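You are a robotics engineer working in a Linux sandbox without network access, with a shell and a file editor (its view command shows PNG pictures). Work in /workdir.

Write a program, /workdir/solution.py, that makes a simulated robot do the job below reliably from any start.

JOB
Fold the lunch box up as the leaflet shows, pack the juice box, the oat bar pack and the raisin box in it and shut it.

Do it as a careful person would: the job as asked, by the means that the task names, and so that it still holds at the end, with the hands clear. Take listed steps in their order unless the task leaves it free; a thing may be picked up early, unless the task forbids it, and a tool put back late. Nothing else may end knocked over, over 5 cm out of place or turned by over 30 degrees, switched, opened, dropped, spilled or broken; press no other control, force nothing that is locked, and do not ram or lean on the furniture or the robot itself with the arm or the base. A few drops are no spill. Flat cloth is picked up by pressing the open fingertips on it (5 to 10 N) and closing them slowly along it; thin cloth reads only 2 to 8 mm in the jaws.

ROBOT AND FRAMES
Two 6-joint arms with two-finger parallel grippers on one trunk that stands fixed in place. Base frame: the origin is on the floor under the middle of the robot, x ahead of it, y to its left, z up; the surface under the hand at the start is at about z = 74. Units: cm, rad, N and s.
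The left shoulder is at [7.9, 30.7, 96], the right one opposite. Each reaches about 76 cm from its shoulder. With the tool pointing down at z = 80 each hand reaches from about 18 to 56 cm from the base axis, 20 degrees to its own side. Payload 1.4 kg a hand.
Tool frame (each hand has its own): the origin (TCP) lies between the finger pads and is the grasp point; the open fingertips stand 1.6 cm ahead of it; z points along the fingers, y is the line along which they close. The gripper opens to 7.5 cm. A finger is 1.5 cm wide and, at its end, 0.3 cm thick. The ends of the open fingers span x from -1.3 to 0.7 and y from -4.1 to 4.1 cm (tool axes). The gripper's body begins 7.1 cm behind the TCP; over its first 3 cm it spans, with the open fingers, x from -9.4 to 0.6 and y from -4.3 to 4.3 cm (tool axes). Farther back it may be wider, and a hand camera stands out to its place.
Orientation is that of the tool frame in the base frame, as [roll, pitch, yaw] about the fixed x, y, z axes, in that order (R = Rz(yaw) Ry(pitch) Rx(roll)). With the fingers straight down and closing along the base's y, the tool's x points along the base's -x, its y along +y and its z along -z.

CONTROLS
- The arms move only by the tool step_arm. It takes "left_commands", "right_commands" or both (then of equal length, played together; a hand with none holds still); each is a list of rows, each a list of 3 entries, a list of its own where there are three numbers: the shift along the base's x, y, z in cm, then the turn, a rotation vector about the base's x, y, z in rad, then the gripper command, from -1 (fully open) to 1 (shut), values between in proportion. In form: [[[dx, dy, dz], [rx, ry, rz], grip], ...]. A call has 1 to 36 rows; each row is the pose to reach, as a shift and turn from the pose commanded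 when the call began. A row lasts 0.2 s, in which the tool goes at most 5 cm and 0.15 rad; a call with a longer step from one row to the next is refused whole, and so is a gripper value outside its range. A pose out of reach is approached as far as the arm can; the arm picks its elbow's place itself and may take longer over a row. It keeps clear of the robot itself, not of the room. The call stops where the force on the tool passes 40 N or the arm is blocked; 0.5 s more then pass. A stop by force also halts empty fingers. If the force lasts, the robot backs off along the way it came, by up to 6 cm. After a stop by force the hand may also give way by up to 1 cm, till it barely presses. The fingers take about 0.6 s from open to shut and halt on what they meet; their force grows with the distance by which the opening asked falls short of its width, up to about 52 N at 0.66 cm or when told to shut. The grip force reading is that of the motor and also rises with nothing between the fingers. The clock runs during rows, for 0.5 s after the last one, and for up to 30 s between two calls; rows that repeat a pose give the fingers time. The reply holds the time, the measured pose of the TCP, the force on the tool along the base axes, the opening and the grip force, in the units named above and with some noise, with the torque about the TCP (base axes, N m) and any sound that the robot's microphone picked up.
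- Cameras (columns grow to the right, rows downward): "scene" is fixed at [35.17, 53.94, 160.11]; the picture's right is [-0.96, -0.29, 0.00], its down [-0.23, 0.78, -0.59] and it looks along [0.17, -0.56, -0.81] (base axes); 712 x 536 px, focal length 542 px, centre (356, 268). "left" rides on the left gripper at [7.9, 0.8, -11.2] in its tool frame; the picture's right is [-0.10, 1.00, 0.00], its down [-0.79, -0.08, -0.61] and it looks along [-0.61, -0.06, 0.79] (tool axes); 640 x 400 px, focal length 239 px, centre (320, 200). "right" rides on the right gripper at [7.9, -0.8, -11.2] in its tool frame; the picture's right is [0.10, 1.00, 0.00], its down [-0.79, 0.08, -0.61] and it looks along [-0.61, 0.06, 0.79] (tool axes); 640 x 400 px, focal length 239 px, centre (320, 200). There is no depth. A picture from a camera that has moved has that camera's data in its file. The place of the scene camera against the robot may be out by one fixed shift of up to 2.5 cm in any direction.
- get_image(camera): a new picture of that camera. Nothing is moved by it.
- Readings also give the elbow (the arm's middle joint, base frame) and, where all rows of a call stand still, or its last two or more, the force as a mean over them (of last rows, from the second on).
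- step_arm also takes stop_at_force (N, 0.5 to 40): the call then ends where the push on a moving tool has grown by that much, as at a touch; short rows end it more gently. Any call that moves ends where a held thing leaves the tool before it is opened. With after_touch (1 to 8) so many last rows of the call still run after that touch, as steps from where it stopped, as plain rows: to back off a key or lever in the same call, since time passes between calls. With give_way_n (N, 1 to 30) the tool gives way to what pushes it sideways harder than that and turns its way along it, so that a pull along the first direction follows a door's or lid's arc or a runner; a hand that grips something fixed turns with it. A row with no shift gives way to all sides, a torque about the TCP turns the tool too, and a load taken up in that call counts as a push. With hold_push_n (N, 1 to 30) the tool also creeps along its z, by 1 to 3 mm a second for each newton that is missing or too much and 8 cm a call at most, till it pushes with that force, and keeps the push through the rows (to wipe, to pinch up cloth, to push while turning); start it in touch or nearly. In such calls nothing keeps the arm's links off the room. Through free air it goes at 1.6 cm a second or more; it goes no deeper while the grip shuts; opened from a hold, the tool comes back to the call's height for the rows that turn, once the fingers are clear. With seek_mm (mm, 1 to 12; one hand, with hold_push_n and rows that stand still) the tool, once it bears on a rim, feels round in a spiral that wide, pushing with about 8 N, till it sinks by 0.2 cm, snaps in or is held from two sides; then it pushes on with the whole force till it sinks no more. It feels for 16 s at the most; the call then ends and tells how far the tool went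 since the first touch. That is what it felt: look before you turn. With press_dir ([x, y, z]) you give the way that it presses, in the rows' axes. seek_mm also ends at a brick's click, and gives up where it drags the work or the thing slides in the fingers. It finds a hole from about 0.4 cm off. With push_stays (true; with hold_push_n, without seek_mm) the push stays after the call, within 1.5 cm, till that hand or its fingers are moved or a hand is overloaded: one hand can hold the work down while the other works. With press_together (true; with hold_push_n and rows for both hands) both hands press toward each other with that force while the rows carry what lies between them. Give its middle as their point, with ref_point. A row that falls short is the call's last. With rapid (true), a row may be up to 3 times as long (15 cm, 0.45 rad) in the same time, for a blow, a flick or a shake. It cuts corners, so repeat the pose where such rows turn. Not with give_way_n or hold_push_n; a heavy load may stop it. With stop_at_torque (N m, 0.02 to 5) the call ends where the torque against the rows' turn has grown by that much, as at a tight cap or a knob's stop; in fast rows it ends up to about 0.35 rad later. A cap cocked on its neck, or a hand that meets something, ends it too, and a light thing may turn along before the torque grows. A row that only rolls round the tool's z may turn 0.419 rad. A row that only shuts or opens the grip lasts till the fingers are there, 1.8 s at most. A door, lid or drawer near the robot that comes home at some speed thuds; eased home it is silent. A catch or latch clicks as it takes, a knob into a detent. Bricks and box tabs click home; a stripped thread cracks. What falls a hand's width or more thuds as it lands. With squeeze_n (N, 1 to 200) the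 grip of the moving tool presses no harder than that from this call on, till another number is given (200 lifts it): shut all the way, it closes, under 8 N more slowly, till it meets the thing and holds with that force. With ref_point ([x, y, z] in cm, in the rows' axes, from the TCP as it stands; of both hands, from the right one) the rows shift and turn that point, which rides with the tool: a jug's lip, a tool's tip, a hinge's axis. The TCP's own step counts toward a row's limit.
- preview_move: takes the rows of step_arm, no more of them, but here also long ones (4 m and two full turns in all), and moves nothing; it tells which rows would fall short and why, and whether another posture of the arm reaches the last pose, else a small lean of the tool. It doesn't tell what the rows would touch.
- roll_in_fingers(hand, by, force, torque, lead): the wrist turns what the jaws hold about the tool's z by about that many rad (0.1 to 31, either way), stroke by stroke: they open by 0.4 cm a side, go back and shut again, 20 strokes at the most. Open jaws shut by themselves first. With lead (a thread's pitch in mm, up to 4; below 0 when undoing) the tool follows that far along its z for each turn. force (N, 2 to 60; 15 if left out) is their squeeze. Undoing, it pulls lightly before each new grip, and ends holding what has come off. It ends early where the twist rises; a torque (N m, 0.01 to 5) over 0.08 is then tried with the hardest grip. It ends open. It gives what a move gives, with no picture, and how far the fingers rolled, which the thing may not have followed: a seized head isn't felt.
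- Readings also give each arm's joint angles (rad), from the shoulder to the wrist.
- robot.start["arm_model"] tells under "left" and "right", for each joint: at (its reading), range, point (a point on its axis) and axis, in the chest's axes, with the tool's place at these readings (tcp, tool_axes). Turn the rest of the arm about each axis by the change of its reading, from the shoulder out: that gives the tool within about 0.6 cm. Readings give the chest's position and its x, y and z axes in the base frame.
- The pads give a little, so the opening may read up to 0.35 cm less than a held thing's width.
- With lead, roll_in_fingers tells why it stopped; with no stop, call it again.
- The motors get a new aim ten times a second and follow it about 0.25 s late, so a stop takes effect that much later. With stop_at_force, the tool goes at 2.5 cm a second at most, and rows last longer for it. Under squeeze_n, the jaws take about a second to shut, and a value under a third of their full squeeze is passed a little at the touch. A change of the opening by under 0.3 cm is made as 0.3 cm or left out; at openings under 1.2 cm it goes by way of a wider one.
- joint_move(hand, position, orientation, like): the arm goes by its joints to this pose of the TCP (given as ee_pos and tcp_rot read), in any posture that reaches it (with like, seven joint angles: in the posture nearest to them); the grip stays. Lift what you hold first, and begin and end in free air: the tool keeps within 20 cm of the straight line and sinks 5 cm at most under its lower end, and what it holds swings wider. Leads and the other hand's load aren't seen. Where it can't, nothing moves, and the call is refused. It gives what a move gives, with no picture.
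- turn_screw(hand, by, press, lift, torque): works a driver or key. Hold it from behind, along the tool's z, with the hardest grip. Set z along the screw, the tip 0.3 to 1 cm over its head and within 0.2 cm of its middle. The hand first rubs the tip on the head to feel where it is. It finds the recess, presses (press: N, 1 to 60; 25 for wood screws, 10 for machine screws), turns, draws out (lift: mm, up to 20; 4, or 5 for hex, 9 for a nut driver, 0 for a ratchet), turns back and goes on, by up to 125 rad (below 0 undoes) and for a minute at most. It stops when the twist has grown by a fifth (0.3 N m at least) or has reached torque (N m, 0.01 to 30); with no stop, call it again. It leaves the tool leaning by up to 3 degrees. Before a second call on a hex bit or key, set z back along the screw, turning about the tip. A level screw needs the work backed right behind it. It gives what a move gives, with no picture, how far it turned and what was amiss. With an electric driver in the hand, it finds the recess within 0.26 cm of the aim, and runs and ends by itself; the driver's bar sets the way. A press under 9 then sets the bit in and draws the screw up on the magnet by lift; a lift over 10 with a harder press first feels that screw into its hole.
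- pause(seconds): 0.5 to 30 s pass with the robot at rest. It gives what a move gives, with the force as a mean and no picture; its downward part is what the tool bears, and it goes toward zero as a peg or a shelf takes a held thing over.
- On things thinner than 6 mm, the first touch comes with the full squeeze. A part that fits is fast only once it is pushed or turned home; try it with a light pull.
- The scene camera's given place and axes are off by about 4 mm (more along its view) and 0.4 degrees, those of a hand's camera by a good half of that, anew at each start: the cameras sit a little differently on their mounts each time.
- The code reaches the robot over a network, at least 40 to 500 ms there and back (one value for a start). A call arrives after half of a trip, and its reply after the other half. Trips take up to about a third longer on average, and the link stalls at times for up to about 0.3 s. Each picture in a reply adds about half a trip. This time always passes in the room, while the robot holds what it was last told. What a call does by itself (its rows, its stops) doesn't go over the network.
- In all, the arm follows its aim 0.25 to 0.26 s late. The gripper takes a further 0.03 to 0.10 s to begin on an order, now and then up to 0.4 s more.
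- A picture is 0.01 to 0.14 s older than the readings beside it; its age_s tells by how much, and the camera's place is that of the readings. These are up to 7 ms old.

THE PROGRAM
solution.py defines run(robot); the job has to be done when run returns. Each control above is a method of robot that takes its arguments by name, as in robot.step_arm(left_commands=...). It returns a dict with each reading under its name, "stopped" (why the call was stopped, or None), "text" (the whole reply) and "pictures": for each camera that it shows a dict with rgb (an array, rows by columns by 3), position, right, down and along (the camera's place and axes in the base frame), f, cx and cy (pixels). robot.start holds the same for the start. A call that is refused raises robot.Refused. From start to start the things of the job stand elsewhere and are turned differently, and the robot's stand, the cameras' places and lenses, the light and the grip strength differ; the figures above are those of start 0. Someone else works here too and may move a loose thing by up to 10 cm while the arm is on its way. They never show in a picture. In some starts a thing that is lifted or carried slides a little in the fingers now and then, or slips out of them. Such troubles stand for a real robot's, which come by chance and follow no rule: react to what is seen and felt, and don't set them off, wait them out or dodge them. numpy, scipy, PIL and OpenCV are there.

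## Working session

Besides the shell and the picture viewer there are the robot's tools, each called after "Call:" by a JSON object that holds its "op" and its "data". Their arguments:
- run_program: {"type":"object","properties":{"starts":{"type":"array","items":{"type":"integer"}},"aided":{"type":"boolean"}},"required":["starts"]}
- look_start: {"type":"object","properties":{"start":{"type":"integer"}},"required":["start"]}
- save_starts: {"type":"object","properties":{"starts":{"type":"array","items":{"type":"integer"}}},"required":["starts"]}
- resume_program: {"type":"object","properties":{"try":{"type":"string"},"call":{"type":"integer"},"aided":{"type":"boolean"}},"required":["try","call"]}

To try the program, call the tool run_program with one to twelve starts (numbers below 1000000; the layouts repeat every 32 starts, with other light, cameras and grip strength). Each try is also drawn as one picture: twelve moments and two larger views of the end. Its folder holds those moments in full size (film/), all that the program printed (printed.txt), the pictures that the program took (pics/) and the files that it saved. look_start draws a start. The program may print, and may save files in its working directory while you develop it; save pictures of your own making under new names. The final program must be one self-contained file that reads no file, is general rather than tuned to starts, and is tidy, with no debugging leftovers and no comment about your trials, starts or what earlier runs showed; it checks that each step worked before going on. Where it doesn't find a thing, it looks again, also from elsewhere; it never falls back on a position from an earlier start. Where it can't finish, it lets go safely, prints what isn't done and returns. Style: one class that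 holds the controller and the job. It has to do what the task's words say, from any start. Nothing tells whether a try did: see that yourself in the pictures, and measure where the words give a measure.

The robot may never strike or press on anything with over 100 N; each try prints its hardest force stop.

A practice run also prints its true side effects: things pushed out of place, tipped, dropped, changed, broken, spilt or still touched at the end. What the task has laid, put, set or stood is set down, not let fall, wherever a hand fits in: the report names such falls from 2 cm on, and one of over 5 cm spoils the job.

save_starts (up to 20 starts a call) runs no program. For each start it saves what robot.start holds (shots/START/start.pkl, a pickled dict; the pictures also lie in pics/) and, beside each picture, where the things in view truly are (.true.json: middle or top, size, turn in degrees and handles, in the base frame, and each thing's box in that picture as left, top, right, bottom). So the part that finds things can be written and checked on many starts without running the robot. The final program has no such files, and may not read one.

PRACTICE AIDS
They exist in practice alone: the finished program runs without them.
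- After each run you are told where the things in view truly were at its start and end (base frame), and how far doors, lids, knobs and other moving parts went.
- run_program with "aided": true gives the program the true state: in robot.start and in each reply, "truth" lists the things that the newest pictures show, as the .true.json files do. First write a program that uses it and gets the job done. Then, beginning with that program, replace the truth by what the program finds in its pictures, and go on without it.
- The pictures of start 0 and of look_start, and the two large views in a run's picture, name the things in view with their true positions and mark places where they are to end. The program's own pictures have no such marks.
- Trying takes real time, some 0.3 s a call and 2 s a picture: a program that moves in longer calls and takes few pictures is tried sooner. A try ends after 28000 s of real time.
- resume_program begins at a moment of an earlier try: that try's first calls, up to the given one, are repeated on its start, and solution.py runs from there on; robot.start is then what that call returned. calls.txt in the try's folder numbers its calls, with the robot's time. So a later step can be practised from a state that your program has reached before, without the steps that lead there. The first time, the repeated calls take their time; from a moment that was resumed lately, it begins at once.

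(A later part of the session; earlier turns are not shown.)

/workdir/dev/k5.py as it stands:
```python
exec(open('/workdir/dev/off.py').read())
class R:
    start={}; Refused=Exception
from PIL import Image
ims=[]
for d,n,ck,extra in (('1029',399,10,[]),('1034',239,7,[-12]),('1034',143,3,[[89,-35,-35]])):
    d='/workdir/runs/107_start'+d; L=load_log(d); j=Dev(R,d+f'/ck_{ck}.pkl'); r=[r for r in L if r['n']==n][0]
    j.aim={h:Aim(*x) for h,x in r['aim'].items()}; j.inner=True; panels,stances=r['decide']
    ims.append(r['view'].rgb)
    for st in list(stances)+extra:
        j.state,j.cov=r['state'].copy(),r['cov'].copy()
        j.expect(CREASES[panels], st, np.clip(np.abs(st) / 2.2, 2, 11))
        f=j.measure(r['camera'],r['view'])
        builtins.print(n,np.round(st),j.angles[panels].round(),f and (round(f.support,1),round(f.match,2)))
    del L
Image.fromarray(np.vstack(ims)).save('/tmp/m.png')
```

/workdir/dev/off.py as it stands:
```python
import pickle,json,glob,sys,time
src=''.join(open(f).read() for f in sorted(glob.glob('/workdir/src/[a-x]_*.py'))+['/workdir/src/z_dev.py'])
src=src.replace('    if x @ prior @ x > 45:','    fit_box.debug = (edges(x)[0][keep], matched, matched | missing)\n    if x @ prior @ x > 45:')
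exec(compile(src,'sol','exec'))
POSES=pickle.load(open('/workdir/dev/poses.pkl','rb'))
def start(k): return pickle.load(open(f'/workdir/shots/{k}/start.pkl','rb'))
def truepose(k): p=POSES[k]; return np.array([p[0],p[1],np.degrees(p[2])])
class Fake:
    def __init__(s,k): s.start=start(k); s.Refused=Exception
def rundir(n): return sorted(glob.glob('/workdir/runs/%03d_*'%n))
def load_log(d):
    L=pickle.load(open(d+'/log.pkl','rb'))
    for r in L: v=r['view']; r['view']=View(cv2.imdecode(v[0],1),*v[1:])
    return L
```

Call:
{"op": "run_program", "data": {"starts": [1201,1205,1214,1218,1223,1231,1240,1245], "aided": true}}

```text
start 1201: the program ran to its end; ended at 711 s after 212 calls; force stops 1, the hardest at 40 N; side effects: none; picture: runs/108_start1201/film.png
truly, at the start (base frame, cm): lunch box middle [50.1, 2.6, 74.1], turned 108.0 degrees; juice box middle [41.8, -19.0, 75.5], turned 1.0 degrees; lunch box inside top [50.0, 2.5, 74.2], turned 108.0 degrees; oat bar pack middle [53.0, -31.1, 74.9], turned 130.0 degrees; raisin box middle [35.8, -27.6, 75.0], turned -145.0 degrees; lunch box right lid wing middle [28.2, 6.6, 74.1], turned to 0.0 degrees (shut 90.0, open 0.0); lunch box lid middle [31.8, -3.3, 74.1], turned to -0.0 degrees (shut 90.0, open 0.0); lunch box lid flap middle [23.2, -6.1, 74.1], turned to -0.0 degrees (shut 90.0, open 0.0); lunch box back wall middle [40.8, -0.4, 74.1], turned to -0.0 degrees (shut 90.0, open 0.0); lunch box right back ear middle [37.6, 10.8, 74.1], turned to 0.0 degrees (shut 90.0, open 0.0); lunch box left lid wing middle [34.7, -13.5, 74.1], turned to 0.0 degrees (shut 90.0, open 0.0); lunch box left back ear middle [44.8, -11.4, 74.1], turned to 0.0 degrees (shut 90.0, open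 0.0); lunch box right side middle [46.5, 13.7, 74.1], turned to -0.0 degrees (shut 90.0, open 0.0); lunch box left side middle [53.7, -8.6, 74.1], turned to -0.0 degrees (shut 90.0, open 0.0); lunch box right front ear middle [55.5, 16.6, 74.1], turned to -0.0 degrees (shut 90.0, open 0.0); lunch box front wall middle [59.5, 5.6, 74.1], turned to -0.0 degrees (shut 90.0, open 0.0)
truly, at the end (base frame, cm): lunch box middle [38.5, 15.2, 74.1], turned -11.0 degrees; juice box middle [42.2, -35.7, 75.5], turned 89.0 degrees; lunch box inside top [38.5, 15.3, 74.2], turned -11.0 degrees; oat bar pack middle [53.0, -31.1, 74.9], turned 130.0 degrees; raisin box middle [35.8, -27.6, 75.0], turned -145.0 degrees; lunch box left lid wing middle [31.7, 36.4, 74.1], turned to 0.1 degrees (shut 90.0, open 0.0); lunch box lid flap middle [43.7, 43.0, 74.1], turned to 0.1 degrees (shut 90.0, open 0.0); lunch box lid middle [42.0, 34.1, 74.1], turned to -0.0 degrees (shut 90.0, open 0.0); lunch box left back ear middle [34.1, 22.3, 77.1], turned to 94.2 degrees (shut 90.0, open 0.0); lunch box back wall middle [40.3, 24.8, 74.1], turned to 0.0 degrees (shut 90.0, open 0.0); lunch box left side middle [30.1, 16.7, 77.2], turned to 91.2 degrees (shut 90.0, open 0.0); lunch box right back ear middle [45.3, 20.3, 77.3], turned to 92.2 degrees (shut 90.0, open 0.0); lunch box right lid wing middle [52.5, 32.5, 74.1], turned to 0.3 degrees (shut 90.0, open 0.0); lunch box left front ear middle [31.8, 9.8, 77.1], turned to 88.3 degrees (shut 90.0, open 0.0); lunch box right side middle [47.1, 13.6, 77.2], turned to 87.3 degrees (shut 90.0, open 0.0); lunch box right front ear middle [43.0, 7.7, 77.3], turned to 89.4 degrees (shut 90.0, open 0.0)
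truly, parts that move: lunch box right lid wing turns from 90 (shut) to 0 (open) degrees: 0 at the start, 0 to 0.3 on the way, 0.3 at the end; lunch box lid turns from 90 (shut) to 0 (open) degrees: -0 at the start, -0.1 to 0.3 on the way, -0 at the end; lunch box lid flap turns from 90 (shut) to 0 (open) degrees: -0 at the start, -0 to 0.2 on the way, 0.1 at the end; lunch box back wall turns from 90 (shut) to 0 (open) degrees: -0 at the start, -0.5 to 0.7 on the way, 0 at the end; lunch box right back ear turns from 90 (shut) to 0 (open) degrees: 0 at the start, -20.4 to 164.4 on the way, 92.2 at the end; lunch box left lid wing turns from 90 (shut) to 0 (open) degrees: 0 at the start, 0 to 0.2 on the way, 0.1 at the end; lunch box left back ear turns from 90 (shut) to 0 (open) degrees: 0 at the start, -28.8 to 165.9 on the way, 94.2 at the end; lunch box right side turns from 90 (shut) to 0 (open) degrees: -0 at the start, -0 to 146.7 on the way, 87.3 at the end

start 1205: the program ran to its end; ended at 683 s after 212 calls; force stops 0; side effects: none; picture: runs/108_start1205/film.png
truly, at the start (base frame, cm): lunch box middle [49.3, 9.4, 74.1], turned -7.0 degrees; juice box middle [40.4, -21.9, 75.5], turned -109.0 degrees; lunch box inside top [49.3, 9.5, 74.2], turned -7.0 degrees; oat bar pack middle [52.7, -16.6, 74.9], turned -13.0 degrees; raisin box middle [60.2, -27.4, 75.0], turned -135.0 degrees; lunch box left front ear middle [36.5, 1.5, 74.1], turned to -0.0 degrees (shut 90.0, open 0.0); lunch box left side middle [37.7, 10.9, 74.1], turned to -0.0 degrees (shut 90.0, open 0.0); lunch box left back ear middle [38.9, 20.2, 74.1], turned to 0.0 degrees (shut 90.0, open 0.0); lunch box inner wall middle [47.2, -6.9, 74.1],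 turned to -0.0 degrees (shut 90.0, open 0.0); lunch box wall top middle [47.6, -3.7, 74.1], turned to -0.0 degrees (shut 90.0, open 0.0); lunch box front wall middle [48.1, -0.4, 74.1], turned to -0.0 degrees (shut 90.0, open 0.0); lunch box back wall middle [50.5, 19.1, 74.1], turned to -0.0 degrees (shut 90.0, open 0.0); lunch box left lid wing middle [41.2, 30.2, 74.1], turned to 0.0 degrees (shut 90.0, open 0.0); lunch box right front ear middle [59.7, -1.4, 74.1], turned to -0.0 degrees (shut 90.0, open 0.0); lunch box lid middle [51.7, 28.5, 74.1], turned to -0.0 degrees (shut 90.0, open 0.0); lunch box right side middle [60.9, 7.9, 74.1], turned to -0.0 degrees (shut 90.0, open 0.0)
truly, at the end (base frame, cm): lunch box middle [38.9, 16.2, 74.1], turned -14.0 degrees; juice box middle [32.3, -29.6, 75.5], turned -90.0 degrees; lunch box inside top [38.9, 16.3, 74.2], turned -14.0 degrees; oat bar pack middle [39.4, -29.5, 74.9], turned 90.0 degrees; raisin box middle [60.2, -27.4, 75.0], turned -135.0 degrees; lunch box left lid wing middle [33.4, 37.8, 74.1], turned to 0.0 degrees (shut 90.0, open 0.0); lunch box left back ear middle [35.0, 23.7, 77.1], turned to 92.3 degrees (shut 90.0, open 0.0); lunch box lid middle [43.6, 34.8, 74.1], turned to 0.2 degrees (shut 90.0, open 0.0); lunch box lid flap middle [45.8, 43.6, 74.1], turned to 0.0 degrees (shut 90.0, open 0.0); lunch box left side middle [30.6, 18.3, 77.2], turned to 91.3 degrees (shut 90.0, open 0.0); lunch box back wall middle [41.3, 25.7, 74.1], turned to -0.2 degrees (shut 90.0, open 0.0); lunch box right back ear middle [45.9, 20.9, 77.2], turned to 92.5 degrees (shut 90.0, open 0.0); lunch box left front ear middle [31.8, 11.2, 77.1], turned to 87.9 degrees (shut 90.0, open 0.0); lunch box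 right lid wing middle [53.9, 32.6, 74.1], turned to 0.2 degrees (shut 90.0, open 0.0); lunch box right side middle [47.2, 14.1, 77.2], turned to 90.5 degrees (shut 90.0, open 0.0); lunch box front wall middle [36.5, 6.6, 74.1], turned to 0.1 degrees (shut 90.0, open 0.0)
truly, parts that move: lunch box left front ear turns from 90 (shut) to 0 (open) degrees: -0 at the start, -31.7 to 156 on the way, 87.9 at the end; lunch box left side turns from 90 (shut) to 0 (open) degrees: -0 at the start, -0 to 151.3 on the way, 91.3 at the end; lunch box left back ear turns from 90 (shut) to 0 (open) degrees: 0 at the start, -31.7 to 164.8 on the way, 92.3 at the end; lunch box inner wall turns from 90 (shut) to 0 (open) degrees: -0 at the start, -0 to 1.2 on the way, 0.4 at the end; lunch box wall top turns from 90 (shut) to 0 (open) degrees: -0 at the start, -0.4 to 1 on the way, -0.4 at the end; lunch box front wall turns from 90 (shut) to 0 (open) degrees: -0 at the start, -3.1 to 0.5 on the way, 0.1 at the end; lunch box back wall turns from 90 (shut) to 0 (open) degrees: -0 at the start, -1 to 1 on the way, -0.2 at the end; lunch box left lid wing turns from 90 (shut) to 0 (open) degrees: 0 at the start, 0 to 0.1 on the way, 0 at the end

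start 1214: the program ran to its end; ended at 628 s after 202 calls; force stops 0; side effects: none; picture: runs/108_start1214/film.png
truly, at the start (base frame, cm): lunch box middle [33.7, 10.5, 74.1], turned 7.0 degrees; juice box middle [57.3, -16.0, 75.5], turned 112.0 degrees; lunch box inside top [33.7, 10.6, 74.2], turned 7.0 degrees; oat bar pack middle [36.5, -17.1, 74.9], turned -93.0 degrees; raisin box middle [48.0, -19.6, 75.0], turned 1.0 degrees; lunch box front wall middle [34.9, 0.7, 74.1], turned to -0.0 degrees (shut 90.0, open 0.0); lunch box left side middle [22.1, 9.0, 74.1], turned to -0.0 degrees (shut 90.0, open 0.0); lunch box wall top middle [35.3, -2.6, 74.1], turned to -0.0 degrees (shut 90.0, open 0.0); lunch box back wall middle [32.4, 20.2, 74.1], turned to -0.0 degrees (shut 90.0, open 0.0); lunch box left front ear middle [23.3, -0.3, 74.1], turned to -0.0 degrees (shut 90.0, open 0.0); lunch box right side middle [45.3, 12.0, 74.1], turned to -0.0 degrees (shut 90.0, open 0.0); lunch box inner wall middle [35.7, -5.8, 74.1], turned to -0.0 degrees (shut 90.0, open 0.0); lunch box left back ear middle [20.9, 18.4, 74.1], turned to 0.0 degrees (shut 90.0, open 0.0); lunch box right front ear middle [46.4, 2.6, 74.1], turned to -0.0 degrees (shut 90.0, open 0.0); lunch box right back ear middle [44.1, 21.3, 74.1], turned to 0.0 degrees (shut 90.0, open 0.0); lunch box lid middle [31.3, 29.6, 74.1], turned to 0.0 degrees (shut 90.0, open 0.0)
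truly, at the end (base frame, cm): lunch box middle [36.5, 19.1, 74.1], turned -8.0 degrees; juice box middle [37.9, -29.4, 75.5], turned -89.0 degrees; lunch box inside top [36.5, 19.2, 74.2], turned -8.0 degrees; oat bar pack middle [45.0, -29.2, 74.9], turned -90.0 degrees; raisin box middle [30.0, -28.9, 75.0], turned 91.0 degrees; lunch box left lid wing middle [28.9, 40.0, 74.1], turned to 0.0 degrees (shut 90.0, open 0.0); lunch box left back ear middle [31.5, 26.2, 77.5], turned to 92.7 degrees (shut 90.0, open 0.0); lunch box lid middle [39.3, 38.1, 74.1], turned to 0.0 degrees (shut 90.0, open 0.0); lunch box lid flap middle [40.6, 47.1, 74.1], turned to 0.0 degrees (shut 90.0, open 0.0); lunch box back wall middle [37.9, 28.8, 74.1], turned to 0.1 degrees (shut 90.0, open 0.0); lunch box left side middle [27.7, 20.4, 77.2], turned to 83.7 degrees (shut 90.0, open 0.0); lunch box right back ear middle [43.2, 24.5, 77.3], turned to 92.1 degrees (shut 90.0, open 0.0); lunch box right lid wing middle [49.8, 37.0, 74.1], turned to 0.4 degrees (shut 90.0, open 0.0); lunch box left front ear middle [29.6, 13.5, 77.5], turned to 89.3 degrees (shut 90.0, open 0.0); lunch box right side middle [45.2, 17.8, 77.2], turned to 87.0 degrees (shut 90.0, open 0.0); lunch box right front ear middle [41.3, 11.8, 77.3], turned to 89.4 degrees (shut 90.0, open 0.0)
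truly, parts that move: lunch box front wall turns from 90 (shut) to 0 (open) degrees: -0 at the start, -2.3 to 0.1 on the way, -0.3 at the end; lunch box left side turns from 90 (shut) to 0 (open) degrees: -0 at the start, -0 to 139.2 on the way, 83.7 at the end; lunch box wall top turns from 90 (shut) to 0 (open) degrees: -0 at the start, -0.3 to 0.8 on the way, -0.1 at the end; lunch box back wall turns from 90 (shut) to 0 (open) degrees: -0 at the start, -0.7 to 0.5 on the way, 0.1 at the end; lunch box left front ear turns from 90 (shut) to 0 (open) degrees: -0 at the start, -3.3 to 157.6 on the way, 89.3 at the end; lunch box right side turns from 90 (shut) to 0 (open) degrees: -0 at the start, -0 to 148 on the way, 87 at the end; lunch box inner wall turns from 90 (shut) to 0 (open) degrees: -0 at the start, -0 to 1.1 on the way, 0.4 at the end; lunch box left back ear turns from 90 (shut) to 0 (open) degrees: 0 at the start, -3.3 to 166.1 on the way, 92.7 at the end

start 1218: the program ran to its end; ended at 787 s after 256 calls; force stops 1, the hardest at 40 N; side effects: none; picture: runs/108_start1218/film.png
truly, at the start (base frame, cm): lunch box middle [48.8, 12.6, 74.1], turned 26.0 degrees; juice box middle [54.9, -25.1, 75.5], turned -115.0 degrees; lunch box inside top [48.7, 12.7, 74.2], turned 26.0 degrees; oat bar pack middle [32.0, -22.9, 74.9], turned -58.0 degrees; raisin box middle [47.4, -16.3, 75.0], turned -97.0 degrees; lunch box left back ear middle [34.2, 16.0, 74.1], turned to 0.0 degrees (shut 90.0, open 0.0); lunch box left side middle [38.2, 7.5, 74.1], turned to -0.0 degrees (shut 90.0, open 0.0); lunch box left front ear middle [42.3, -1.0, 74.1], turned to -0.0 degrees (shut 90.0, open 0.0); lunch box left lid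 wing middle [30.7, 25.7, 74.1], turned to 0.0 degrees (shut 90.0, open 0.0); lunch box back wall middle [44.5, 21.4, 74.1], turned to -0.0 degrees (shut 90.0, open 0.0); lunch box inner wall middle [55.9, -2.3, 74.1], turned to -0.0 degrees (shut 90.0, open 0.0); lunch box wall top middle [54.5, 0.7, 74.1], turned to -0.0 degrees (shut 90.0, open 0.0); lunch box lid middle [40.4, 29.9, 74.1], turned to 0.0 degrees (shut 90.0, open 0.0); lunch box front wall middle [53.0, 3.7, 74.1], turned to -0.0 degrees (shut 90.0, open 0.0); lunch box lid flap middle [36.5, 38.1, 74.1], turned to -0.0 degrees (shut 90.0, open 0.0); lunch box right back ear middle [55.2, 26.1, 74.1], turned to 0.0 degrees (shut 90.0, open 0.0)
truly, at the end (base frame, cm): lunch box middle [38.9, 15.7, 74.1], turned -14.0 degrees; juice box middle [41.7, -29.8, 75.5], turned -91.0 degrees; lunch box inside top [38.9, 15.8, 74.2], turned -14.0 degrees; oat bar pack middle [29.9, -30.3, 74.9], turned -91.0 degrees; raisin box middle [48.9, -30.1, 75.0], turned -90.0 degrees; lunch box left lid wing middle [33.3, 37.3, 74.1], turned to 0.0 degrees (shut 90.0, open 0.0); lunch box left back ear middle [35.0, 23.2, 77.1], turned to 92.4 degrees (shut 90.0, open 0.0); lunch box lid middle [43.5, 34.4, 74.1], turned to -0.0 degrees (shut 90.0, open 0.0); lunch box lid flap middle [45.6, 43.2, 74.1], turned to 0.0 degrees (shut 90.0, open 0.0); lunch box left side middle [30.6, 17.7, 77.2], turned to 91.3 degrees (shut 90.0, open 0.0); lunch box back wall middle [41.2, 25.2, 74.1], turned to 0.0 degrees (shut 90.0, open 0.0); lunch box right back ear middle [46.3, 20.4, 77.5], turned to 92.2 degrees (shut 90.0, open 0.0); lunch box right lid wing middle [53.8, 32.3, 74.1], turned to 0.1 degrees (shut 90.0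, open 0.0); lunch box left front ear middle [31.9, 10.6, 77.1], turned to 88.1 degrees (shut 90.0, open 0.0); lunch box right side middle [47.6, 13.6, 77.2], turned to 83.2 degrees (shut 90.0, open 0.0); lunch box right front ear middle [43.2, 8.0, 77.5], turned to 90.7 degrees (shut 90.0, open 0.0)
truly, parts that move: lunch box left back ear turns from 90 (shut) to 0 (open) degrees: 0 at the start, -37.1 to 165 on the way, 92.4 at the end; lunch box left side turns from 90 (shut) to 0 (open) degrees: -0 at the start, -0 to 152.4 on the way, 91.3 at the end; lunch box left front ear turns from 90 (shut) to 0 (open) degrees: -0 at the start, -37.2 to 156.3 on the way, 88.1 at the end; lunch box left lid wing turns from 90 (shut) to 0 (open) degrees: 0 at the start, 0 to 0.1 on the way, 0 at the end; lunch box back wall turns from 90 (shut) to 0 (open) degrees: -0 at the start, -1.3 to 0.6 on the way, 0 at the end; lunch box inner wall turns from 90 (shut) to 0 (open) degrees: -0 at the start, -0 to 0.8 on the way, 0.4 at the end; lunch box wall top turns from 90 (shut) to 0 (open) degrees: -0 at the start, -0.4 to 0.5 on the way, -0.4 at the end; lunch box lid turns from 90 (shut) to 0 (open) degrees: 0 at the start, -0.1 to 0.2 on the way, -0 at the end

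start 1223: the program ran to its end; ended at 920 s after 264 calls; force stops 0; side effects: none; picture: runs/108_start1223/film.png
truly, at the start (base frame, cm): lunch box middle [49.3, 16.4, 74.1], turned 2.0 degrees; juice box middle [61.5, -9.6, 75.5], turned -19.0 degrees; lunch box inside top [49.3, 16.5, 74.2], turned 2.0 degrees; oat bar pack middle [43.0, -20.0, 74.9], turned -120.0 degrees; raisin box middle [64.3, -26.0, 75.0], turned 70.0 degrees; lunch box left side middle [37.6, 15.9, 74.1], turned to -0.0 degrees (shut 90.0, open 0.0); lunch box left front ear middle [38.0, 6.5, 74.1], turned to -0.0 degrees (shut 90.0, open 0.0); lunch box left back ear middle [37.2, 25.3, 74.1], turned to 0.0 degrees (shut 90.0, open 0.0); lunch box front wall middle [49.6, 6.5, 74.1], turned to -0.0 degrees (shut 90.0, open 0.0); lunch box back wall middle [48.9, 26.2, 74.1], turned to -0.0 degrees (shut 90.0, open 0.0); lunch box inner wall middle [49.9, -0.1, 74.1], turned to -0.0 degrees (shut 90.0, open 0.0); lunch box wall top middle [49.8, 3.2, 74.1], turned to -0.0 degrees (shut 90.0, open 0.0); lunch box left lid wing middle [38.0, 35.6, 74.1], turned to 0.0 degrees (shut 90.0, open 0.0); lunch box lid middle [48.5, 35.6, 74.1], turned to 0.0 degrees (shut 90.0, open 0.0); lunch box right side middle [61.0, 16.8, 74.1], turned to -0.0 degrees (shut 90.0, open 0.0); lunch box right front ear middle [61.3, 7.4, 74.1], turned to -0.0 degrees (shut 90.0, open 0.0)
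truly, at the end (base frame, cm): lunch box middle [37.8, 15.7, 74.1], turned -14.0 degrees; juice box middle [39.2, -30.2, 75.5], turned 90.0 degrees; lunch box inside top [37.8, 15.8, 74.2], turned -14.0 degrees; oat bar pack middle [32.1, -29.9, 74.9], turned -90.0 degrees; raisin box middle [51.9, -29.1, 75.0], turned 70.0 degrees; lunch box left lid wing middle [32.3, 37.3, 74.1], turned to 0.1 degrees (shut 90.0, open 0.0); lunch box left back ear middle [33.5, 23.2, 77.5], turned to 93.4 degrees (shut 90.0, open 0.0); lunch box lid middle [42.5, 34.4, 74.1], turned to 0.0 degrees (shut 90.0, open 0.0); lunch box lid flap middle [44.6, 43.1, 74.1], turned to 0.0 degrees (shut 90.0, open 0.0); lunch box left side middle [29.1, 17.8, 77.2], turned to 83.3 degrees (shut 90.0, open 0.0); lunch box back wall middle [40.2, 25.2, 74.1], turned to -0.0 degrees (shut 90.0, open 0.0); lunch box right back ear middle [44.8, 20.5, 77.1], turned to 91.4 degrees (shut 90.0, open 0.0); lunch box left front ear middle [30.4, 10.8, 77.5], turned to 90.2 degrees (shut 90.0, open 0.0); lunch box right lid wing middle [52.8, 32.2, 74.1], turned to 0.1 degrees (shut 90.0, open 0.0); lunch box right side middle [46.1, 13.6, 77.2], turned to 91.3 degrees (shut 90.0, open 0.0); lunch box right front ear middle [41.7, 8.0, 77.1], turned to 88.6 degrees (shut 90.0, open 0.0)
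truly, parts that move: lunch box left side turns from 90 (shut) to 0 (open) degrees: -0 at the start, -0 to 139.4 on the way, 83.3 at the end; lunch box left front ear turns from 90 (shut) to 0 (open) degrees: -0 at the start, -3.5 to 157.7 on the way, 90.2 at the end; lunch box left back ear turns from 90 (shut) to 0 (open) degrees: 0 at the start, -3.5 to 164.9 on the way, 93.4 at the end; lunch box front wall turns from 90 (shut) to 0 (open) degrees: -0 at the start, -2.7 to 0.6 on the way, 0 at the end; lunch box back wall turns from 90 (shut) to 0 (open) degrees: -0 at the start, -1 to 0.9 on the way, -0 at the end; lunch box inner wall turns from 90 (shut) to 0 (open) degrees: -0 at the start, -0 to 1.1 on the way, 0.3 at the end; lunch box wall top turns from 90 (shut) to 0 (open) degrees: -0 at the start, -0.3 to 0.7 on the way, -0.3 at the end; lunch box left lid wing turns from 90 (shut) to 0 (open) degrees: 0 at the start, 0 to 0.1 on the way, 0.1 at the end

start 1231: the program ran to its end; ended at 801 s after 242 calls; force stops 0; side effects: none; picture: runs/108_start1231/film.png
truly, at the start (base frame, cm): lunch box middle [43.0, 17.6, 74.1], turned -17.0 degrees; juice box middle [40.7, -11.4, 75.5], turned 134.0 degrees; lunch box inside top [43.0, 17.7, 74.2], turned -17.0 degrees; oat bar pack middle [62.0, -8.1, 74.9], turned 40.0 degrees; raisin box middle [61.0, 5.4, 75.0], turned -93.0 degrees; lunch box left side middle [31.8, 21.0, 74.1], turned to -0.0 degrees (shut 90.0, open 0.0); lunch box left back ear middle [34.6, 30.0, 74.1], turned to 0.0 degrees (shut 90.0, open 0.0); lunch box back wall middle [45.9, 27.0, 74.1], turned to -0.0 degrees (shut 90.0, open 0.0); lunch box inner wall middle [38.2, 1.9, 74.1], turned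 to -0.0 degrees (shut 90.0, open 0.0); lunch box left front ear middle [29.1, 12.0, 74.1], turned to -0.0 degrees (shut 90.0, open 0.0); lunch box wall top middle [39.2, 5.0, 74.1], turned to -0.0 degrees (shut 90.0, open 0.0); lunch box front wall middle [40.2, 8.2, 74.1], turned to -0.0 degrees (shut 90.0, open 0.0); lunch box left lid wing middle [38.6, 39.5, 74.1], turned to 0.0 degrees (shut 90.0, open 0.0); lunch box lid middle [48.6, 36.0, 74.1], turned to -0.0 degrees (shut 90.0, open 0.0); lunch box right side middle [54.2, 14.2, 74.1], turned to -0.0 degrees (shut 90.0, open 0.0); lunch box right back ear middle [56.9, 23.2, 74.1], turned to 0.0 degrees (shut 90.0, open 0.0)
truly, at the end (base frame, cm): lunch box middle [38.0, 15.7, 74.1], turned -18.0 degrees; juice box middle [31.7, -29.8, 75.5], turned 89.0 degrees; lunch box inside top [38.1, 15.9, 74.2], turned -18.0 degrees; oat bar pack middle [39.8, -29.7, 74.9], turned 90.0 degrees; raisin box middle [47.6, -29.5, 75.0], turned -91.0 degrees; lunch box left lid wing middle [34.2, 37.7, 74.1], turned to 0.0 degrees (shut 90.0, open 0.0); lunch box left back ear middle [34.7, 23.4, 77.1], turned to 93.9 degrees (shut 90.0, open 0.0); lunch box lid middle [44.1, 34.0, 74.1], turned to 0.1 degrees (shut 90.0, open 0.0); lunch box left side middle [29.9, 18.4, 77.2], turned to 91.4 degrees (shut 90.0, open 0.0); lunch box lid flap middle [46.9, 42.6, 74.1], turned to 0.1 degrees (shut 90.0, open 0.0); lunch box back wall middle [41.1, 25.1, 74.1], turned to -0.2 degrees (shut 90.0, open 0.0); lunch box right back ear middle [45.7, 19.9, 77.5], turned to 91.7 degrees (shut 90.0, open 0.0); lunch box left front ear middle [30.7, 11.3, 77.1], turned to 88.2 degrees (shut 90.0, open 0.0); lunch box right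 lid wing middle [54.2, 31.1, 74.1], turned to 0.1 degrees (shut 90.0, open 0.0); lunch box right side middle [46.5, 12.9, 77.2], turned to 84.0 degrees (shut 90.0, open 0.0); lunch box right front ear middle [41.6, 7.3, 77.5], turned to 82.3 degrees (shut 90.0, open 0.0)
truly, parts that move: lunch box left side turns from 90 (shut) to 0 (open) degrees: -0 at the start, -0 to 155.4 on the way, 91.4 at the end; lunch box left back ear turns from 90 (shut) to 0 (open) degrees: 0 at the start, -50.3 to 164.9 on the way, 93.9 at the end; lunch box back wall turns from 90 (shut) to 0 (open) degrees: -0 at the start, -2.2 to 2.3 on the way, -0.2 at the end; lunch box inner wall turns from 90 (shut) to 0 (open) degrees: -0 at the start, -0 to 2.9 on the way, 0.3 at the end; lunch box left front ear turns from 90 (shut) to 0 (open) degrees: -0 at the start, -50.4 to 155.9 on the way, 88.2 at the end; lunch box wall top turns from 90 (shut) to 0 (open) degrees: -0 at the start, -0.4 to 1.9 on the way, -0.3 at the end; lunch box front wall turns from 90 (shut) to 0 (open) degrees: -0 at the start, -7 to 1.7 on the way, 0.1 at the end; lunch box left lid wing turns from 90 (shut) to 0 (open) degrees: 0 at the start, 0 to 0.1 on the way, 0 at the end

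start 1240: the program ran to its end; ended at 796 s after 246 calls; force stops 0; side effects: none; picture: runs/108_start1240/film.png
truly, at the start (base frame, cm): lunch box middle [43.0, 17.1, 74.1], turned -11.0 degrees; juice box middle [51.7, -8.5, 75.5], turned 177.0 degrees; lunch box inside top [43.0, 17.2, 74.2], turned -11.0 degrees; oat bar pack middle [49.4, -21.0, 74.9], turned -67.0 degrees; raisin box middle [32.5, -16.5, 75.0], turned -75.0 degrees; lunch box left side middle [31.5, 19.3, 74.1], turned to -0.0 degrees (shut 90.0, open 0.0); lunch box left front ear middle [29.8, 10.0, 74.1], turned to -0.0 degrees (shut 90.0, open 0.0); lunch box front wall middle [41.2, 7.5, 74.1], turned to -0.0 degrees (shut 90.0, open 0.0); lunch box left back ear middle [33.2, 28.5, 74.1], turned to 0.0 degrees (shut 90.0, open 0.0); lunch box back wall middle [44.8, 26.8, 74.1], turned to -0.0 degrees (shut 90.0, open 0.0); lunch box wall top middle [40.5, 4.2, 74.1], turned to -0.0 degrees (shut 90.0, open 0.0); lunch box inner wall middle [39.9, 1.0, 74.1], turned to -0.0 degrees (shut 90.0, open 0.0); lunch box right side middle [54.5, 15.0, 74.1], turned to -0.0 degrees (shut 90.0, open 0.0); lunch box right front ear middle [52.7, 5.7, 74.1], turned to -0.0 degrees (shut 90.0, open 0.0); lunch box left lid wing middle [36.2, 38.4, 74.1], turned to 0.0 degrees (shut 90.0, open 0.0); lunch box right back ear middle [56.2, 24.2, 74.1], turned to 0.0 degrees (shut 90.0, open 0.0)
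truly, at the end (base frame, cm): lunch box middle [37.3, 16.5, 74.1], turned -12.0 degrees; juice box middle [47.1, -29.8, 75.5], turned -90.0 degrees; lunch box inside top [37.3, 16.6, 74.2], turned -12.0 degrees; oat bar pack middle [32.2, -29.8, 74.9], turned -90.0 degrees; raisin box middle [39.2, -29.8, 75.0], turned -90.0 degrees; lunch box left lid wing middle [31.1, 37.9, 74.1], turned to 0.1 degrees (shut 90.0, open 0.0); lunch box left back ear middle [33.2, 23.9, 77.1], turned to 92.4 degrees (shut 90.0, open 0.0); lunch box lid middle [41.4, 35.4, 74.1], turned to -0.0 degrees (shut 90.0, open 0.0); lunch box lid flap middle [43.3, 44.2, 74.1], turned to 0.1 degrees (shut 90.0, open 0.0); lunch box back wall middle [39.4, 26.1, 74.1], turned to 0.0 degrees (shut 90.0, open 0.0); lunch box left side middle [29.0, 18.3, 77.2], turned to 91.4 degrees (shut 90.0, open 0.0); lunch box right back ear middle [44.2, 21.6, 77.1], turned to 90.9 degrees (shut 90.0, open 0.0); lunch box right lid wing middle [51.8, 33.5, 74.1], turned to 0.2 degrees (shut 90.0, open 0.0); lunch box left front ear middle [30.5, 11.3, 77.1], turned to 88.2 degrees (shut 90.0, open 0.0); lunch box right side middle [45.7, 14.7, 77.2], turned to 90.9 degrees (shut 90.0, open 0.0); lunch box right front ear middle [41.4, 8.9, 77.1], turned to 87.3 degrees (shut 90.0, open 0.0)
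truly, parts that move: lunch box left side turns from 90 (shut) to 0 (open) degrees: -0 at the start, -0 to 151.5 on the way, 91.4 at the end; lunch box left front ear turns from 90 (shut) to 0 (open) degrees: -0 at the start, -33.1 to 155.9 on the way, 88.2 at the end; lunch box front wall turns from 90 (shut) to 0 (open) degrees: -0 at the start, -3.5 to 0.7 on the way, -0.1 at the end; lunch box left back ear turns from 90 (shut) to 0 (open) degrees: 0 at the start, -33 to 165.2 on the way, 92.4 at the end; lunch box back wall turns from 90 (shut) to 0 (open) degrees: -0 at the start, -1.2 to 1.2 on the way, 0 at the end; lunch box wall top turns from 90 (shut) to 0 (open) degrees: -0 at the start, -0.3 to 1 on the way, -0.3 at the end; lunch box inner wall turns from 90 (shut) to 0 (open) degrees: -0 at the start, -0 to 1.4 on the way, 0.4 at the end; lunch box right side turns from 90 (shut) to 0 (open) degrees: -0 at the start, -0 to 151.7 on the way, 90.9 at the end

start 1245: the program ran to its end; ended at 865 s after 280 calls; force stops 0; side effects: none; picture: runs/108_start1245/film.png
truly, at the start (base frame, cm): lunch box middle [50.9, 19.4, 74.1], turned 144.0 degrees; juice box middle [63.7, -16.1, 75.5], turned -61.0 degrees; lunch box inside top [50.8, 19.3, 74.2], turned 144.0 degrees; oat bar pack middle [64.0, -6.6, 74.9], turned 166.0 degrees; raisin box middle [44.8, -16.2, 75.0], turned -20.0 degrees; lunch box right back ear middle [35.9, 18.7, 74.1], turned to 0.0 degrees (shut 90.0, open 0.0); lunch box right lid wing middle [30.8, 9.8, 74.1], turned to 0.0 degrees (shut 90.0, open 0.0); lunch box back wall middle [45.1, 11.5, 74.1], turned to -0.0 degrees (shut 90.0, open 0.0); lunch box right side middle [41.5, 26.3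, 74.1], turned to -0.0 degrees (shut 90.0, open 0.0); lunch box lid middle [39.5, 3.9, 74.1], turned to -0.0 degrees (shut 90.0, open 0.0); lunch box lid flap middle [34.2, -3.4, 74.1], turned to -0.0 degrees (shut 90.0, open 0.0); lunch box right front ear middle [47.0, 33.9, 74.1], turned to -0.0 degrees (shut 90.0, open 0.0); lunch box left back ear middle [54.8, 4.9, 74.1], turned to 0.0 degrees (shut 90.0, open 0.0); lunch box left lid wing middle [47.9, -2.7, 74.1], turned to 0.0 degrees (shut 90.0, open 0.0); lunch box front wall middle [56.7, 27.4, 74.1], turned to -0.0 degrees (shut 90.0, open 0.0); lunch box left side middle [60.4, 12.5, 74.1], turned to -0.0 degrees (shut 90.0, open 0.0)
truly, at the end (base frame, cm): lunch box middle [39.8, 15.1, 74.1], turned -13.0 degrees; juice box middle [44.5, -29.6, 75.5], turned 90.0 degrees; lunch box inside top [39.9, 15.2, 74.2], turned -13.0 degrees; oat bar pack middle [51.6, -29.8, 74.9], turned -90.0 degrees; raisin box middle [36.6, -29.5, 75.0], turned 90.0 degrees; lunch box left lid wing middle [33.9, 36.5, 74.1], turned to 0.0 degrees (shut 90.0, open 0.0); lunch box left back ear middle [35.4, 22.6, 77.5], turned to 93.1 degrees (shut 90.0, open 0.0); lunch box lid middle [44.1, 33.8, 74.1], turned to 0.0 degrees (shut 90.0, open 0.0); lunch box lid flap middle [46.1, 42.6, 74.1], turned to 0.0 degrees (shut 90.0, open 0.0); lunch box left side middle [31.1, 17.1, 77.2], turned to 83.6 degrees (shut 90.0, open 0.0); lunch box back wall middle [42.0, 24.6, 74.1], turned to 0.2 degrees (shut 90.0, open 0.0); lunch box right back ear middle [47.0, 20.0, 77.4], turned to 91.3 degrees (shut 90.0, open 0.0); lunch box right lid wing middle [54.5, 31.9, 74.1], turned to 0.0 degrees (shut 90.0, open 0.0); lunch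 box left front ear middle [32.5, 10.0, 77.5], turned to 88.6 degrees (shut 90.0, open 0.0); lunch box right side middle [48.4, 13.1, 77.2], turned to 86.0 degrees (shut 90.0, open 0.0); lunch box right front ear middle [44.1, 7.4, 77.4], turned to 89.4 degrees (shut 90.0, open 0.0)
truly, parts that move: lunch box right back ear turns from 90 (shut) to 0 (open) degrees: 0 at the start, -27.7 to 160.6 on the way, 91.3 at the end; lunch box right lid wing turns from 90 (shut) to 0 (open) degrees: 0 at the start, 0 to 0.1 on the way, 0 at the end; lunch box back wall turns from 90 (shut) to 0 (open) degrees: -0 at the start, -1.7 to 0.8 on the way, 0.2 at the end; lunch box right side turns from 90 (shut) to 0 (open) degrees: -0 at the start, -0 to 149.3 on the way, 86 at the end; lunch box lid turns from 90 (shut) to 0 (open) degrees: -0 at the start, -0.7 to 0.1 on the way, 0 at the end; lunch box lid flap turns from 90 (shut) to 0 (open) degrees: -0 at the start, -0 to 0.2 on the way, 0 at the end; lunch box right front ear turns from 90 (shut) to 0 (open) degrees: -0 at the start, -27.7 to 154.8 on the way, 89.4 at the end; lunch box left back ear turns from 90 (shut) to 0 (open) degrees: 0 at the start, -29.2 to 164.5 on the way, 93.1 at the end
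```

```bash
cd /workdir; for d in runs/108_*; do echo "## $d"; grep -E "INJECT|Trouble|decide|!|Not done" $d/log.txt | sed -E 's/ True \[[^]]*\] \([^)]*\)//; s/^ decide/d/' | cut -c1-110 | tr '\n' '|' | sed 's/  */ /g'; echo; done
```

```text
## runs/108_start1201
 ! 58 {'stopped': 'stopped in row 14 (left hand): the force on the tool passed its limit at 40 N (the readin|Trouble with the far side: stopped in row 14 (left hand): the force on the tool passed its limit at 40 N (the |d 68 S+=-0(0.0) Ef+=-1(0.1) Eb+=0(0.1)|d 95 S+=32(31.7) Ef+=0(0.1) Eb+=1(0.0)|d 101 S+=83(87.4) Ef+=-9(-8.0) Eb+=-10(-8.0)|d 121 S-=34(35.8) Ef-=0(0.0) Eb-=1(0.1)| INJECT crease S-|d 127 S-=34(35.7) Ef-=0(0.0) Eb-=1(0.1)|Trouble with the near side: a panel is not seen to stay up|d 138 S-=34(35.7) Ef-=1(0.0) Eb-=1(0.1)|d 149 S-=92(89.9) Ef-=-15(-13.7) Eb-=-10(-13.5)|d 164 Ef+=90(89.8)|d 179 Eb+=92(92.5)|d 194 Ef-=88(88.4)|d 209 Eb-=95(94.2)|
## runs/108_start1205
d 89 S+=31(30.7) Ef+=0(0.0) Eb+=0(0.0)| INJECT weak S+|d 95 S+=78(83.8) Ef+=-2(-1.0) Eb+=-10(-1.0)|d 101 S+=86(90.6) Ef+=-3(-17.0) Eb+=-10(-16.9)|d 121 S-=34(35.4) Ef-=0(0.0) Eb-=1(0.2) Ef+=-3(-16.9)| INJECT crease S-|d 127 S-=33(35.4) Ef-=1(0.0) Eb-=1(0.1) Ef+=-3(-16.9)|Trouble with the near side: a panel is not seen to stay up|d 138 S-=34(35.3) Ef-=1(0.0) Eb-=1(0.1) Ef+=-2(-16.9)|d 149 S-=92(90.2) Ef-=-17(-15.3) Eb-=-10(-15.2) Ef+=-1(-16.9)| INJECT ear Ef+|d 164 Ef+=90(-16.8)|d 179 Ef+=90(-16.8) Eb+=90(92.8)|d 194 Ef-=88(88.0) Ef+=90(-16.7)|d 209 Eb-=91(92.3) Ef+=90(-16.7)|
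## runs/108_start1214
d 89 S+=35(34.8) Ef+=0(0.0) Eb+=0(0.0)|d 95 S+=85(88.2) Ef+=-10(-10.4) Eb+=-10(-10.4)|d 125 S-=26(25.2) Ef-=0(0.1) Eb-=0(0.1)| INJECT weak S-|d 131 S-=26(82.7) Ef-=0(-1.0) Eb-=1(-1.0)|Trouble with the near side: a panel is not seen to stay up|d 142 S-=84(82.7) Ef-=-1(-1.0) Eb-=-1(-1.0)|d 154 Ef+=90(89.7)|d 169 Eb+=92(92.2)|d 184 Ef-=89(89.4)|d 199 Eb-=93(92.8)|
## runs/108_start1218
 ! 98 {'stopped': 'stopped in row 12 (left hand): the arm was blocked (hand on something outside); the comma|d 104 S+=38(39.5) Ef+=0(0.0) Eb+=0(0.1)| INJECT crease S+|d 110 S+=40(39.4) Ef+=0(0.0) Eb+=0(0.1)|Trouble with the far side: a panel is not seen to stay up|d 121 S+=45(39.4) Ef+=0(0.0) Eb+=0(0.1)|d 132 S+=82(87.1) Ef+=-7(-7.1) Eb+=-10(-7.0)| ! 144 {'stopped': 'stopped in row 12 (right hand): the force on the tool passed its limit at 40 N (the read|d 154 S-=30(29.9) S+=83(86.7) Ef-=0(0.1) Eb-=1(0.5)|d 160 S-=93(90.8) Ef-=-19(-18.8) Eb-=-10(-18.7)|d 175 Ef+=91(91.1)|d 200 Eb+=92(92.4)|d 215 Ef-=88(88.3)| INJECT ear Eb-|d 230 Eb-=-19(-18.2)|Trouble with an ear: an ear is not seen to stay in|d 241 Eb-=-19(-18.2)|d 253 Eb-=92(92.4)|
## runs/108_start1223
d 107 S+=35(36.3) Ef+=0(0.0) Eb+=1(0.1)| INJECT weak S+|d 113 S+=79(84.3) Ef+=-6(-0.7) Eb+=-10(-0.7)|d 119 S+=86(90.7) Ef+=-5(-17.9) Eb+=-10(-17.8)|d 139 S-=30(32.7) Ef-=0(0.0) Eb-=1(0.1) Ef+=-5(-17.8)| INJECT weak S-|d 145 S-=84(82.8) Ef-=-3(-1.0) Eb-=-10(-1.0) Ef+=-5(-17.8)| INJECT ear Ef+|d 160 Ef+=-4(-17.8)|Trouble with an ear: an ear is not seen to stay in|d 171 Ef+=-18(-17.8)|d 183 Ef+=92(88.8)| INJECT ear Eb+|d 198 Eb+=-17(-17.5)|Trouble with an ear: an ear is not seen to stay in|d 209 Eb+=-17(-17.5)|d 231 Eb+=89(91.5)|d 246 Ef-=90(90.3)|d 261 Eb-=92(93.4)|
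## runs/108_start1231
d 97 S+=34(34.0) Ef+=0(0.0) Eb+=1(0.0)| INJECT crease S+|d 103 S+=35(34.0) Ef+=0(0.0) Eb+=1(0.0)|Trouble with the far side: a panel is not seen to stay up|d 114 S+=34(34.0) Ef+=0(0.0) Eb+=1(0.0)|d 125 S+=81(87.5) Ef+=-9(-8.6) Eb+=-10(-8.6)|d 145 S-=32(33.5) S+=81(87.4) Ef-=0(0.0) Eb-=1(0.2)| INJECT weak S-|d 151 S-=76(72.1) S+=81(87.3) Ef-=-3(-1.1) Eb-=-10(-1.1)|d 157 S-=95(92.8) S+=81(87.3) Ef-=-28(-26.8) Eb-=-24(-26.8)|d 172 S-=95(89.4) Ef+=85(82.7)|Trouble with an ear: the box is not where it was|d 187 Eb+=-8(-8.4)|d 209 Eb+=91(91.8)|d 224 Ef-=88(88.2)|d 239 Eb-=93(93.9)|
## runs/108_start1240
d 89 S+=31(29.3) Ef+=0(0.0) Eb+=1(0.0)| INJECT weak S+|d 95 S+=78(83.7) Ef+=-2(-0.9) Eb+=-0(-0.9)|d 101 S+=83(90.5) Ef+=-17(-16.5) Eb+=-24(-16.5)|d 121 S-=34(35.6) S+=84(90.4) Ef-=0(-0.0) Eb-=0(0.1)|d 127 S-=90(88.2) S+=84(90.4) Ef-=-17(-16.2) Eb-=-10(-16.2)| INJECT ear Ef+|d 142 Ef+=-17(-16.4)|Trouble with an ear: an ear is not seen to stay in|d 153 Ef+=-17(-16.4)|d 165 Ef+=91(87.6)| INJECT ear Eb+|d 180 Eb+=-15(-16.2)|Trouble with an ear: an ear is not seen to stay in|d 191 Eb+=-14(-16.2)|d 213 Eb+=89(91.1)|d 228 Ef-=89(88.3)|d 243 Eb-=93(92.4)|
## runs/108_start1245
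 ! 129 {'stopped': 'stopped in row 12 (left hand): the arm was blocked (hand on something outside); the comm|d 139 S+=35(34.7) Ef+=0(0.0) Eb+=0(0.0)|d 145 S+=83(88.9) Ef+=-13(-12.7) Eb+=-10(-12.7)|d 165 S-=34(35.8) S+=84(88.8) Ef-=0(0.0) Eb-=1(0.1)|d 171 S-=84(83.8) S+=84(88.8) Ef-=-10(-13.8) Eb-=-10(-13.8)|d 186 Ef+=93(89.7)|d 201 Eb+=89(91.6)| INJECT ear Ef-|d 216 Ef-=-9(-13.7)|Trouble with an ear: an ear is not seen to stay in|d 227 Ef-=-14(-13.7)|d 239 Ef-=88(88.8)| INJECT ear Eb-|d 254 Eb-=-14(-13.5)|Trouble with an ear: an ear is not seen to stay in|d 265 Eb-=-14(-13.5)|d 277 Eb-=93(93.1)|
```

```bash
cd /workdir; sed -i "s/for d,n,ck,extra in .*/for d,n,ck,extra in (('1205',164,4,[-17]),('1223',160,4,[-17]),('1201',164,4,[-17]),('1231',172,4,[-17])):/; s/107_start/108_start/" dev/k5.py; cd dev; python3 k5.py; cd ..; grep -B3 -A6 "not where it was" runs/108_start1231/log.txt | cut -c1-170; grep -B2 "^ *! 144" runs/108_start1218/log.txt | cut -c1-150; grep -E "^14[2-5] " runs/108_start1218/trace.txt | cut -c1-170;  grep -E "^5[6-9] " runs/108_start1201/trace.txt | cut -c1-170
```

```text
164 88 [92.] (np.int64(124), np.float64(0.9))
164 -1.0 [-1.] (np.int64(101), np.float64(0.83))
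164 -17 [-17.] (np.int64(147), np.float64(0.97))
160 88 [90.] (np.int64(113), np.float64(0.86))
160 -4.0 [-4.] (np.int64(99), np.float64(0.82))
160 -17 [-16.] (np.int64(132), np.float64(0.92))
164 88 [90.] (np.int64(114), np.float64(0.91))
164 -9.0 [-9.] (np.int64(75), np.float64(0.8))
164 -17 [-17.] (np.int64(82), np.float64(0.83))
172 88 [85.] (np.int64(113), np.float64(0.91))
172 -8.0 [-8.] (np.int64(85), np.float64(0.84))
172 -17 [-17.] (np.int64(86), np.float64(0.85))
 decide 172 True [ 40.7  16.2 -26.6] (40.8 16.0 -27.0) S-=95(89.4) Ef+=85(82.7)
== 5 an ear call 175 t 587 real 750 cpu 76
 look 177 l 95/97 box [ 41.7  15.  -27.8] (41.5 14.8 -28.0 t0) S-=95(86)
Trouble with an ear: the box is not where it was
 decide 187 True [ 41.7  14.9 -27.8] (41.5 14.8 -28.0) Eb+=-8(-8.4)
 look 189 l 90/92 box [ 41.7  15.  -27.8] (41.5 14.8 -28.0 t0) 
 look 195 l 117/119 box [ 38.5  16.2 -18.4] (38.4 15.7 -19.0 t0) 
 look 196 r 276/330 box [ 38.5  16.1 -18.3] (38.4 15.7 -19.0 t0) 
 look 199 r 134/157 box [ 38.4  16.1 -18.3] (38.4 15.7 -19.0 t0) 
 look 204 l 125/198 box [ 38.5  16.1 -18.4] (38.4 15.7 -19.0 t0) 
 look 137 r 169/198 box [ 39.   15.6 -12.1] (39.4 15.3 -12.0 t0) S+=82(87)
 look 142 l 126/149 box [ 38.9  15.5 -12. ] (39.4 15.3 -12.0 t0) S+=82(87) Eb+=-8
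   ! 144 {'stopped': 'stopped in row 12 (right hand): the force on the tool passed its limit at 40 N (the readings are from after the stop)
143 423 stroke l 8 aim [-15.8  -0.    0.9] push [0. 0. 0.] err [-0.   0.1 -0.1] F [0.0, -0.8, 0.9] w 7.49
145 428 stroke r 4 aim [-0.1 -1.1  0.2] push [ -2.9   0.6 -18. ] err [-0.4 -0.1 -0.2] F [1.5, -1.7, 14.8] w 0.0
145 428 stroke l 12 aim [-11.1   0.2   0.3] push [0. 0. 0.] err [ 0.3 -0.1  0. ] F [0.6, -0.7, 0.2] w 7.49
56 155 press l 6 aim [12.8 10.2  0.2] push [0. 0. 0.] err [-0.1 -0.1  0.1] F [1.0, 0.4, 2.3] w 0.0
56 155 press r 6 aim [  0.8 -15.9   0.2] push [0. 0. 0.] err [-0.   0.   0.1] F [-0.9, -0.6, 0.3] w 0.0
57 156 press l 1 aim [12.8 10.2  0.2] push [-0. -0. -5.] err [-0.1 -0.1 -0. ] F [0.2, -0.7, 5.9] w 0.0
57 156 press r 1 aim [  0.8 -15.9   0.2] push [-0. -0. -5.] err [-0.1  0.1 -0. ] F [5.2, 3.7, 4.7] w 0.0
58 159 drag l 15 aim [14.7 -3.9  0.2] push [0. 0. 0.] err [0. 0. 0.] F [0.6, 0.0, 0.5] w 0.0
58 159 drag r 15 aim [-13.1  -9.7   0.7] push [0. 0. 0.] err [0. 0. 0.] F [-2.7, -1.8, 1.0] w 0.0
59 162 retreat l 9 aim [14.7 -3.9 12. ] push [0. 0. 0.] err [ 0.1 -0.1 -0.3] F [2.1, 0.6, -0.8] w 0.0
```

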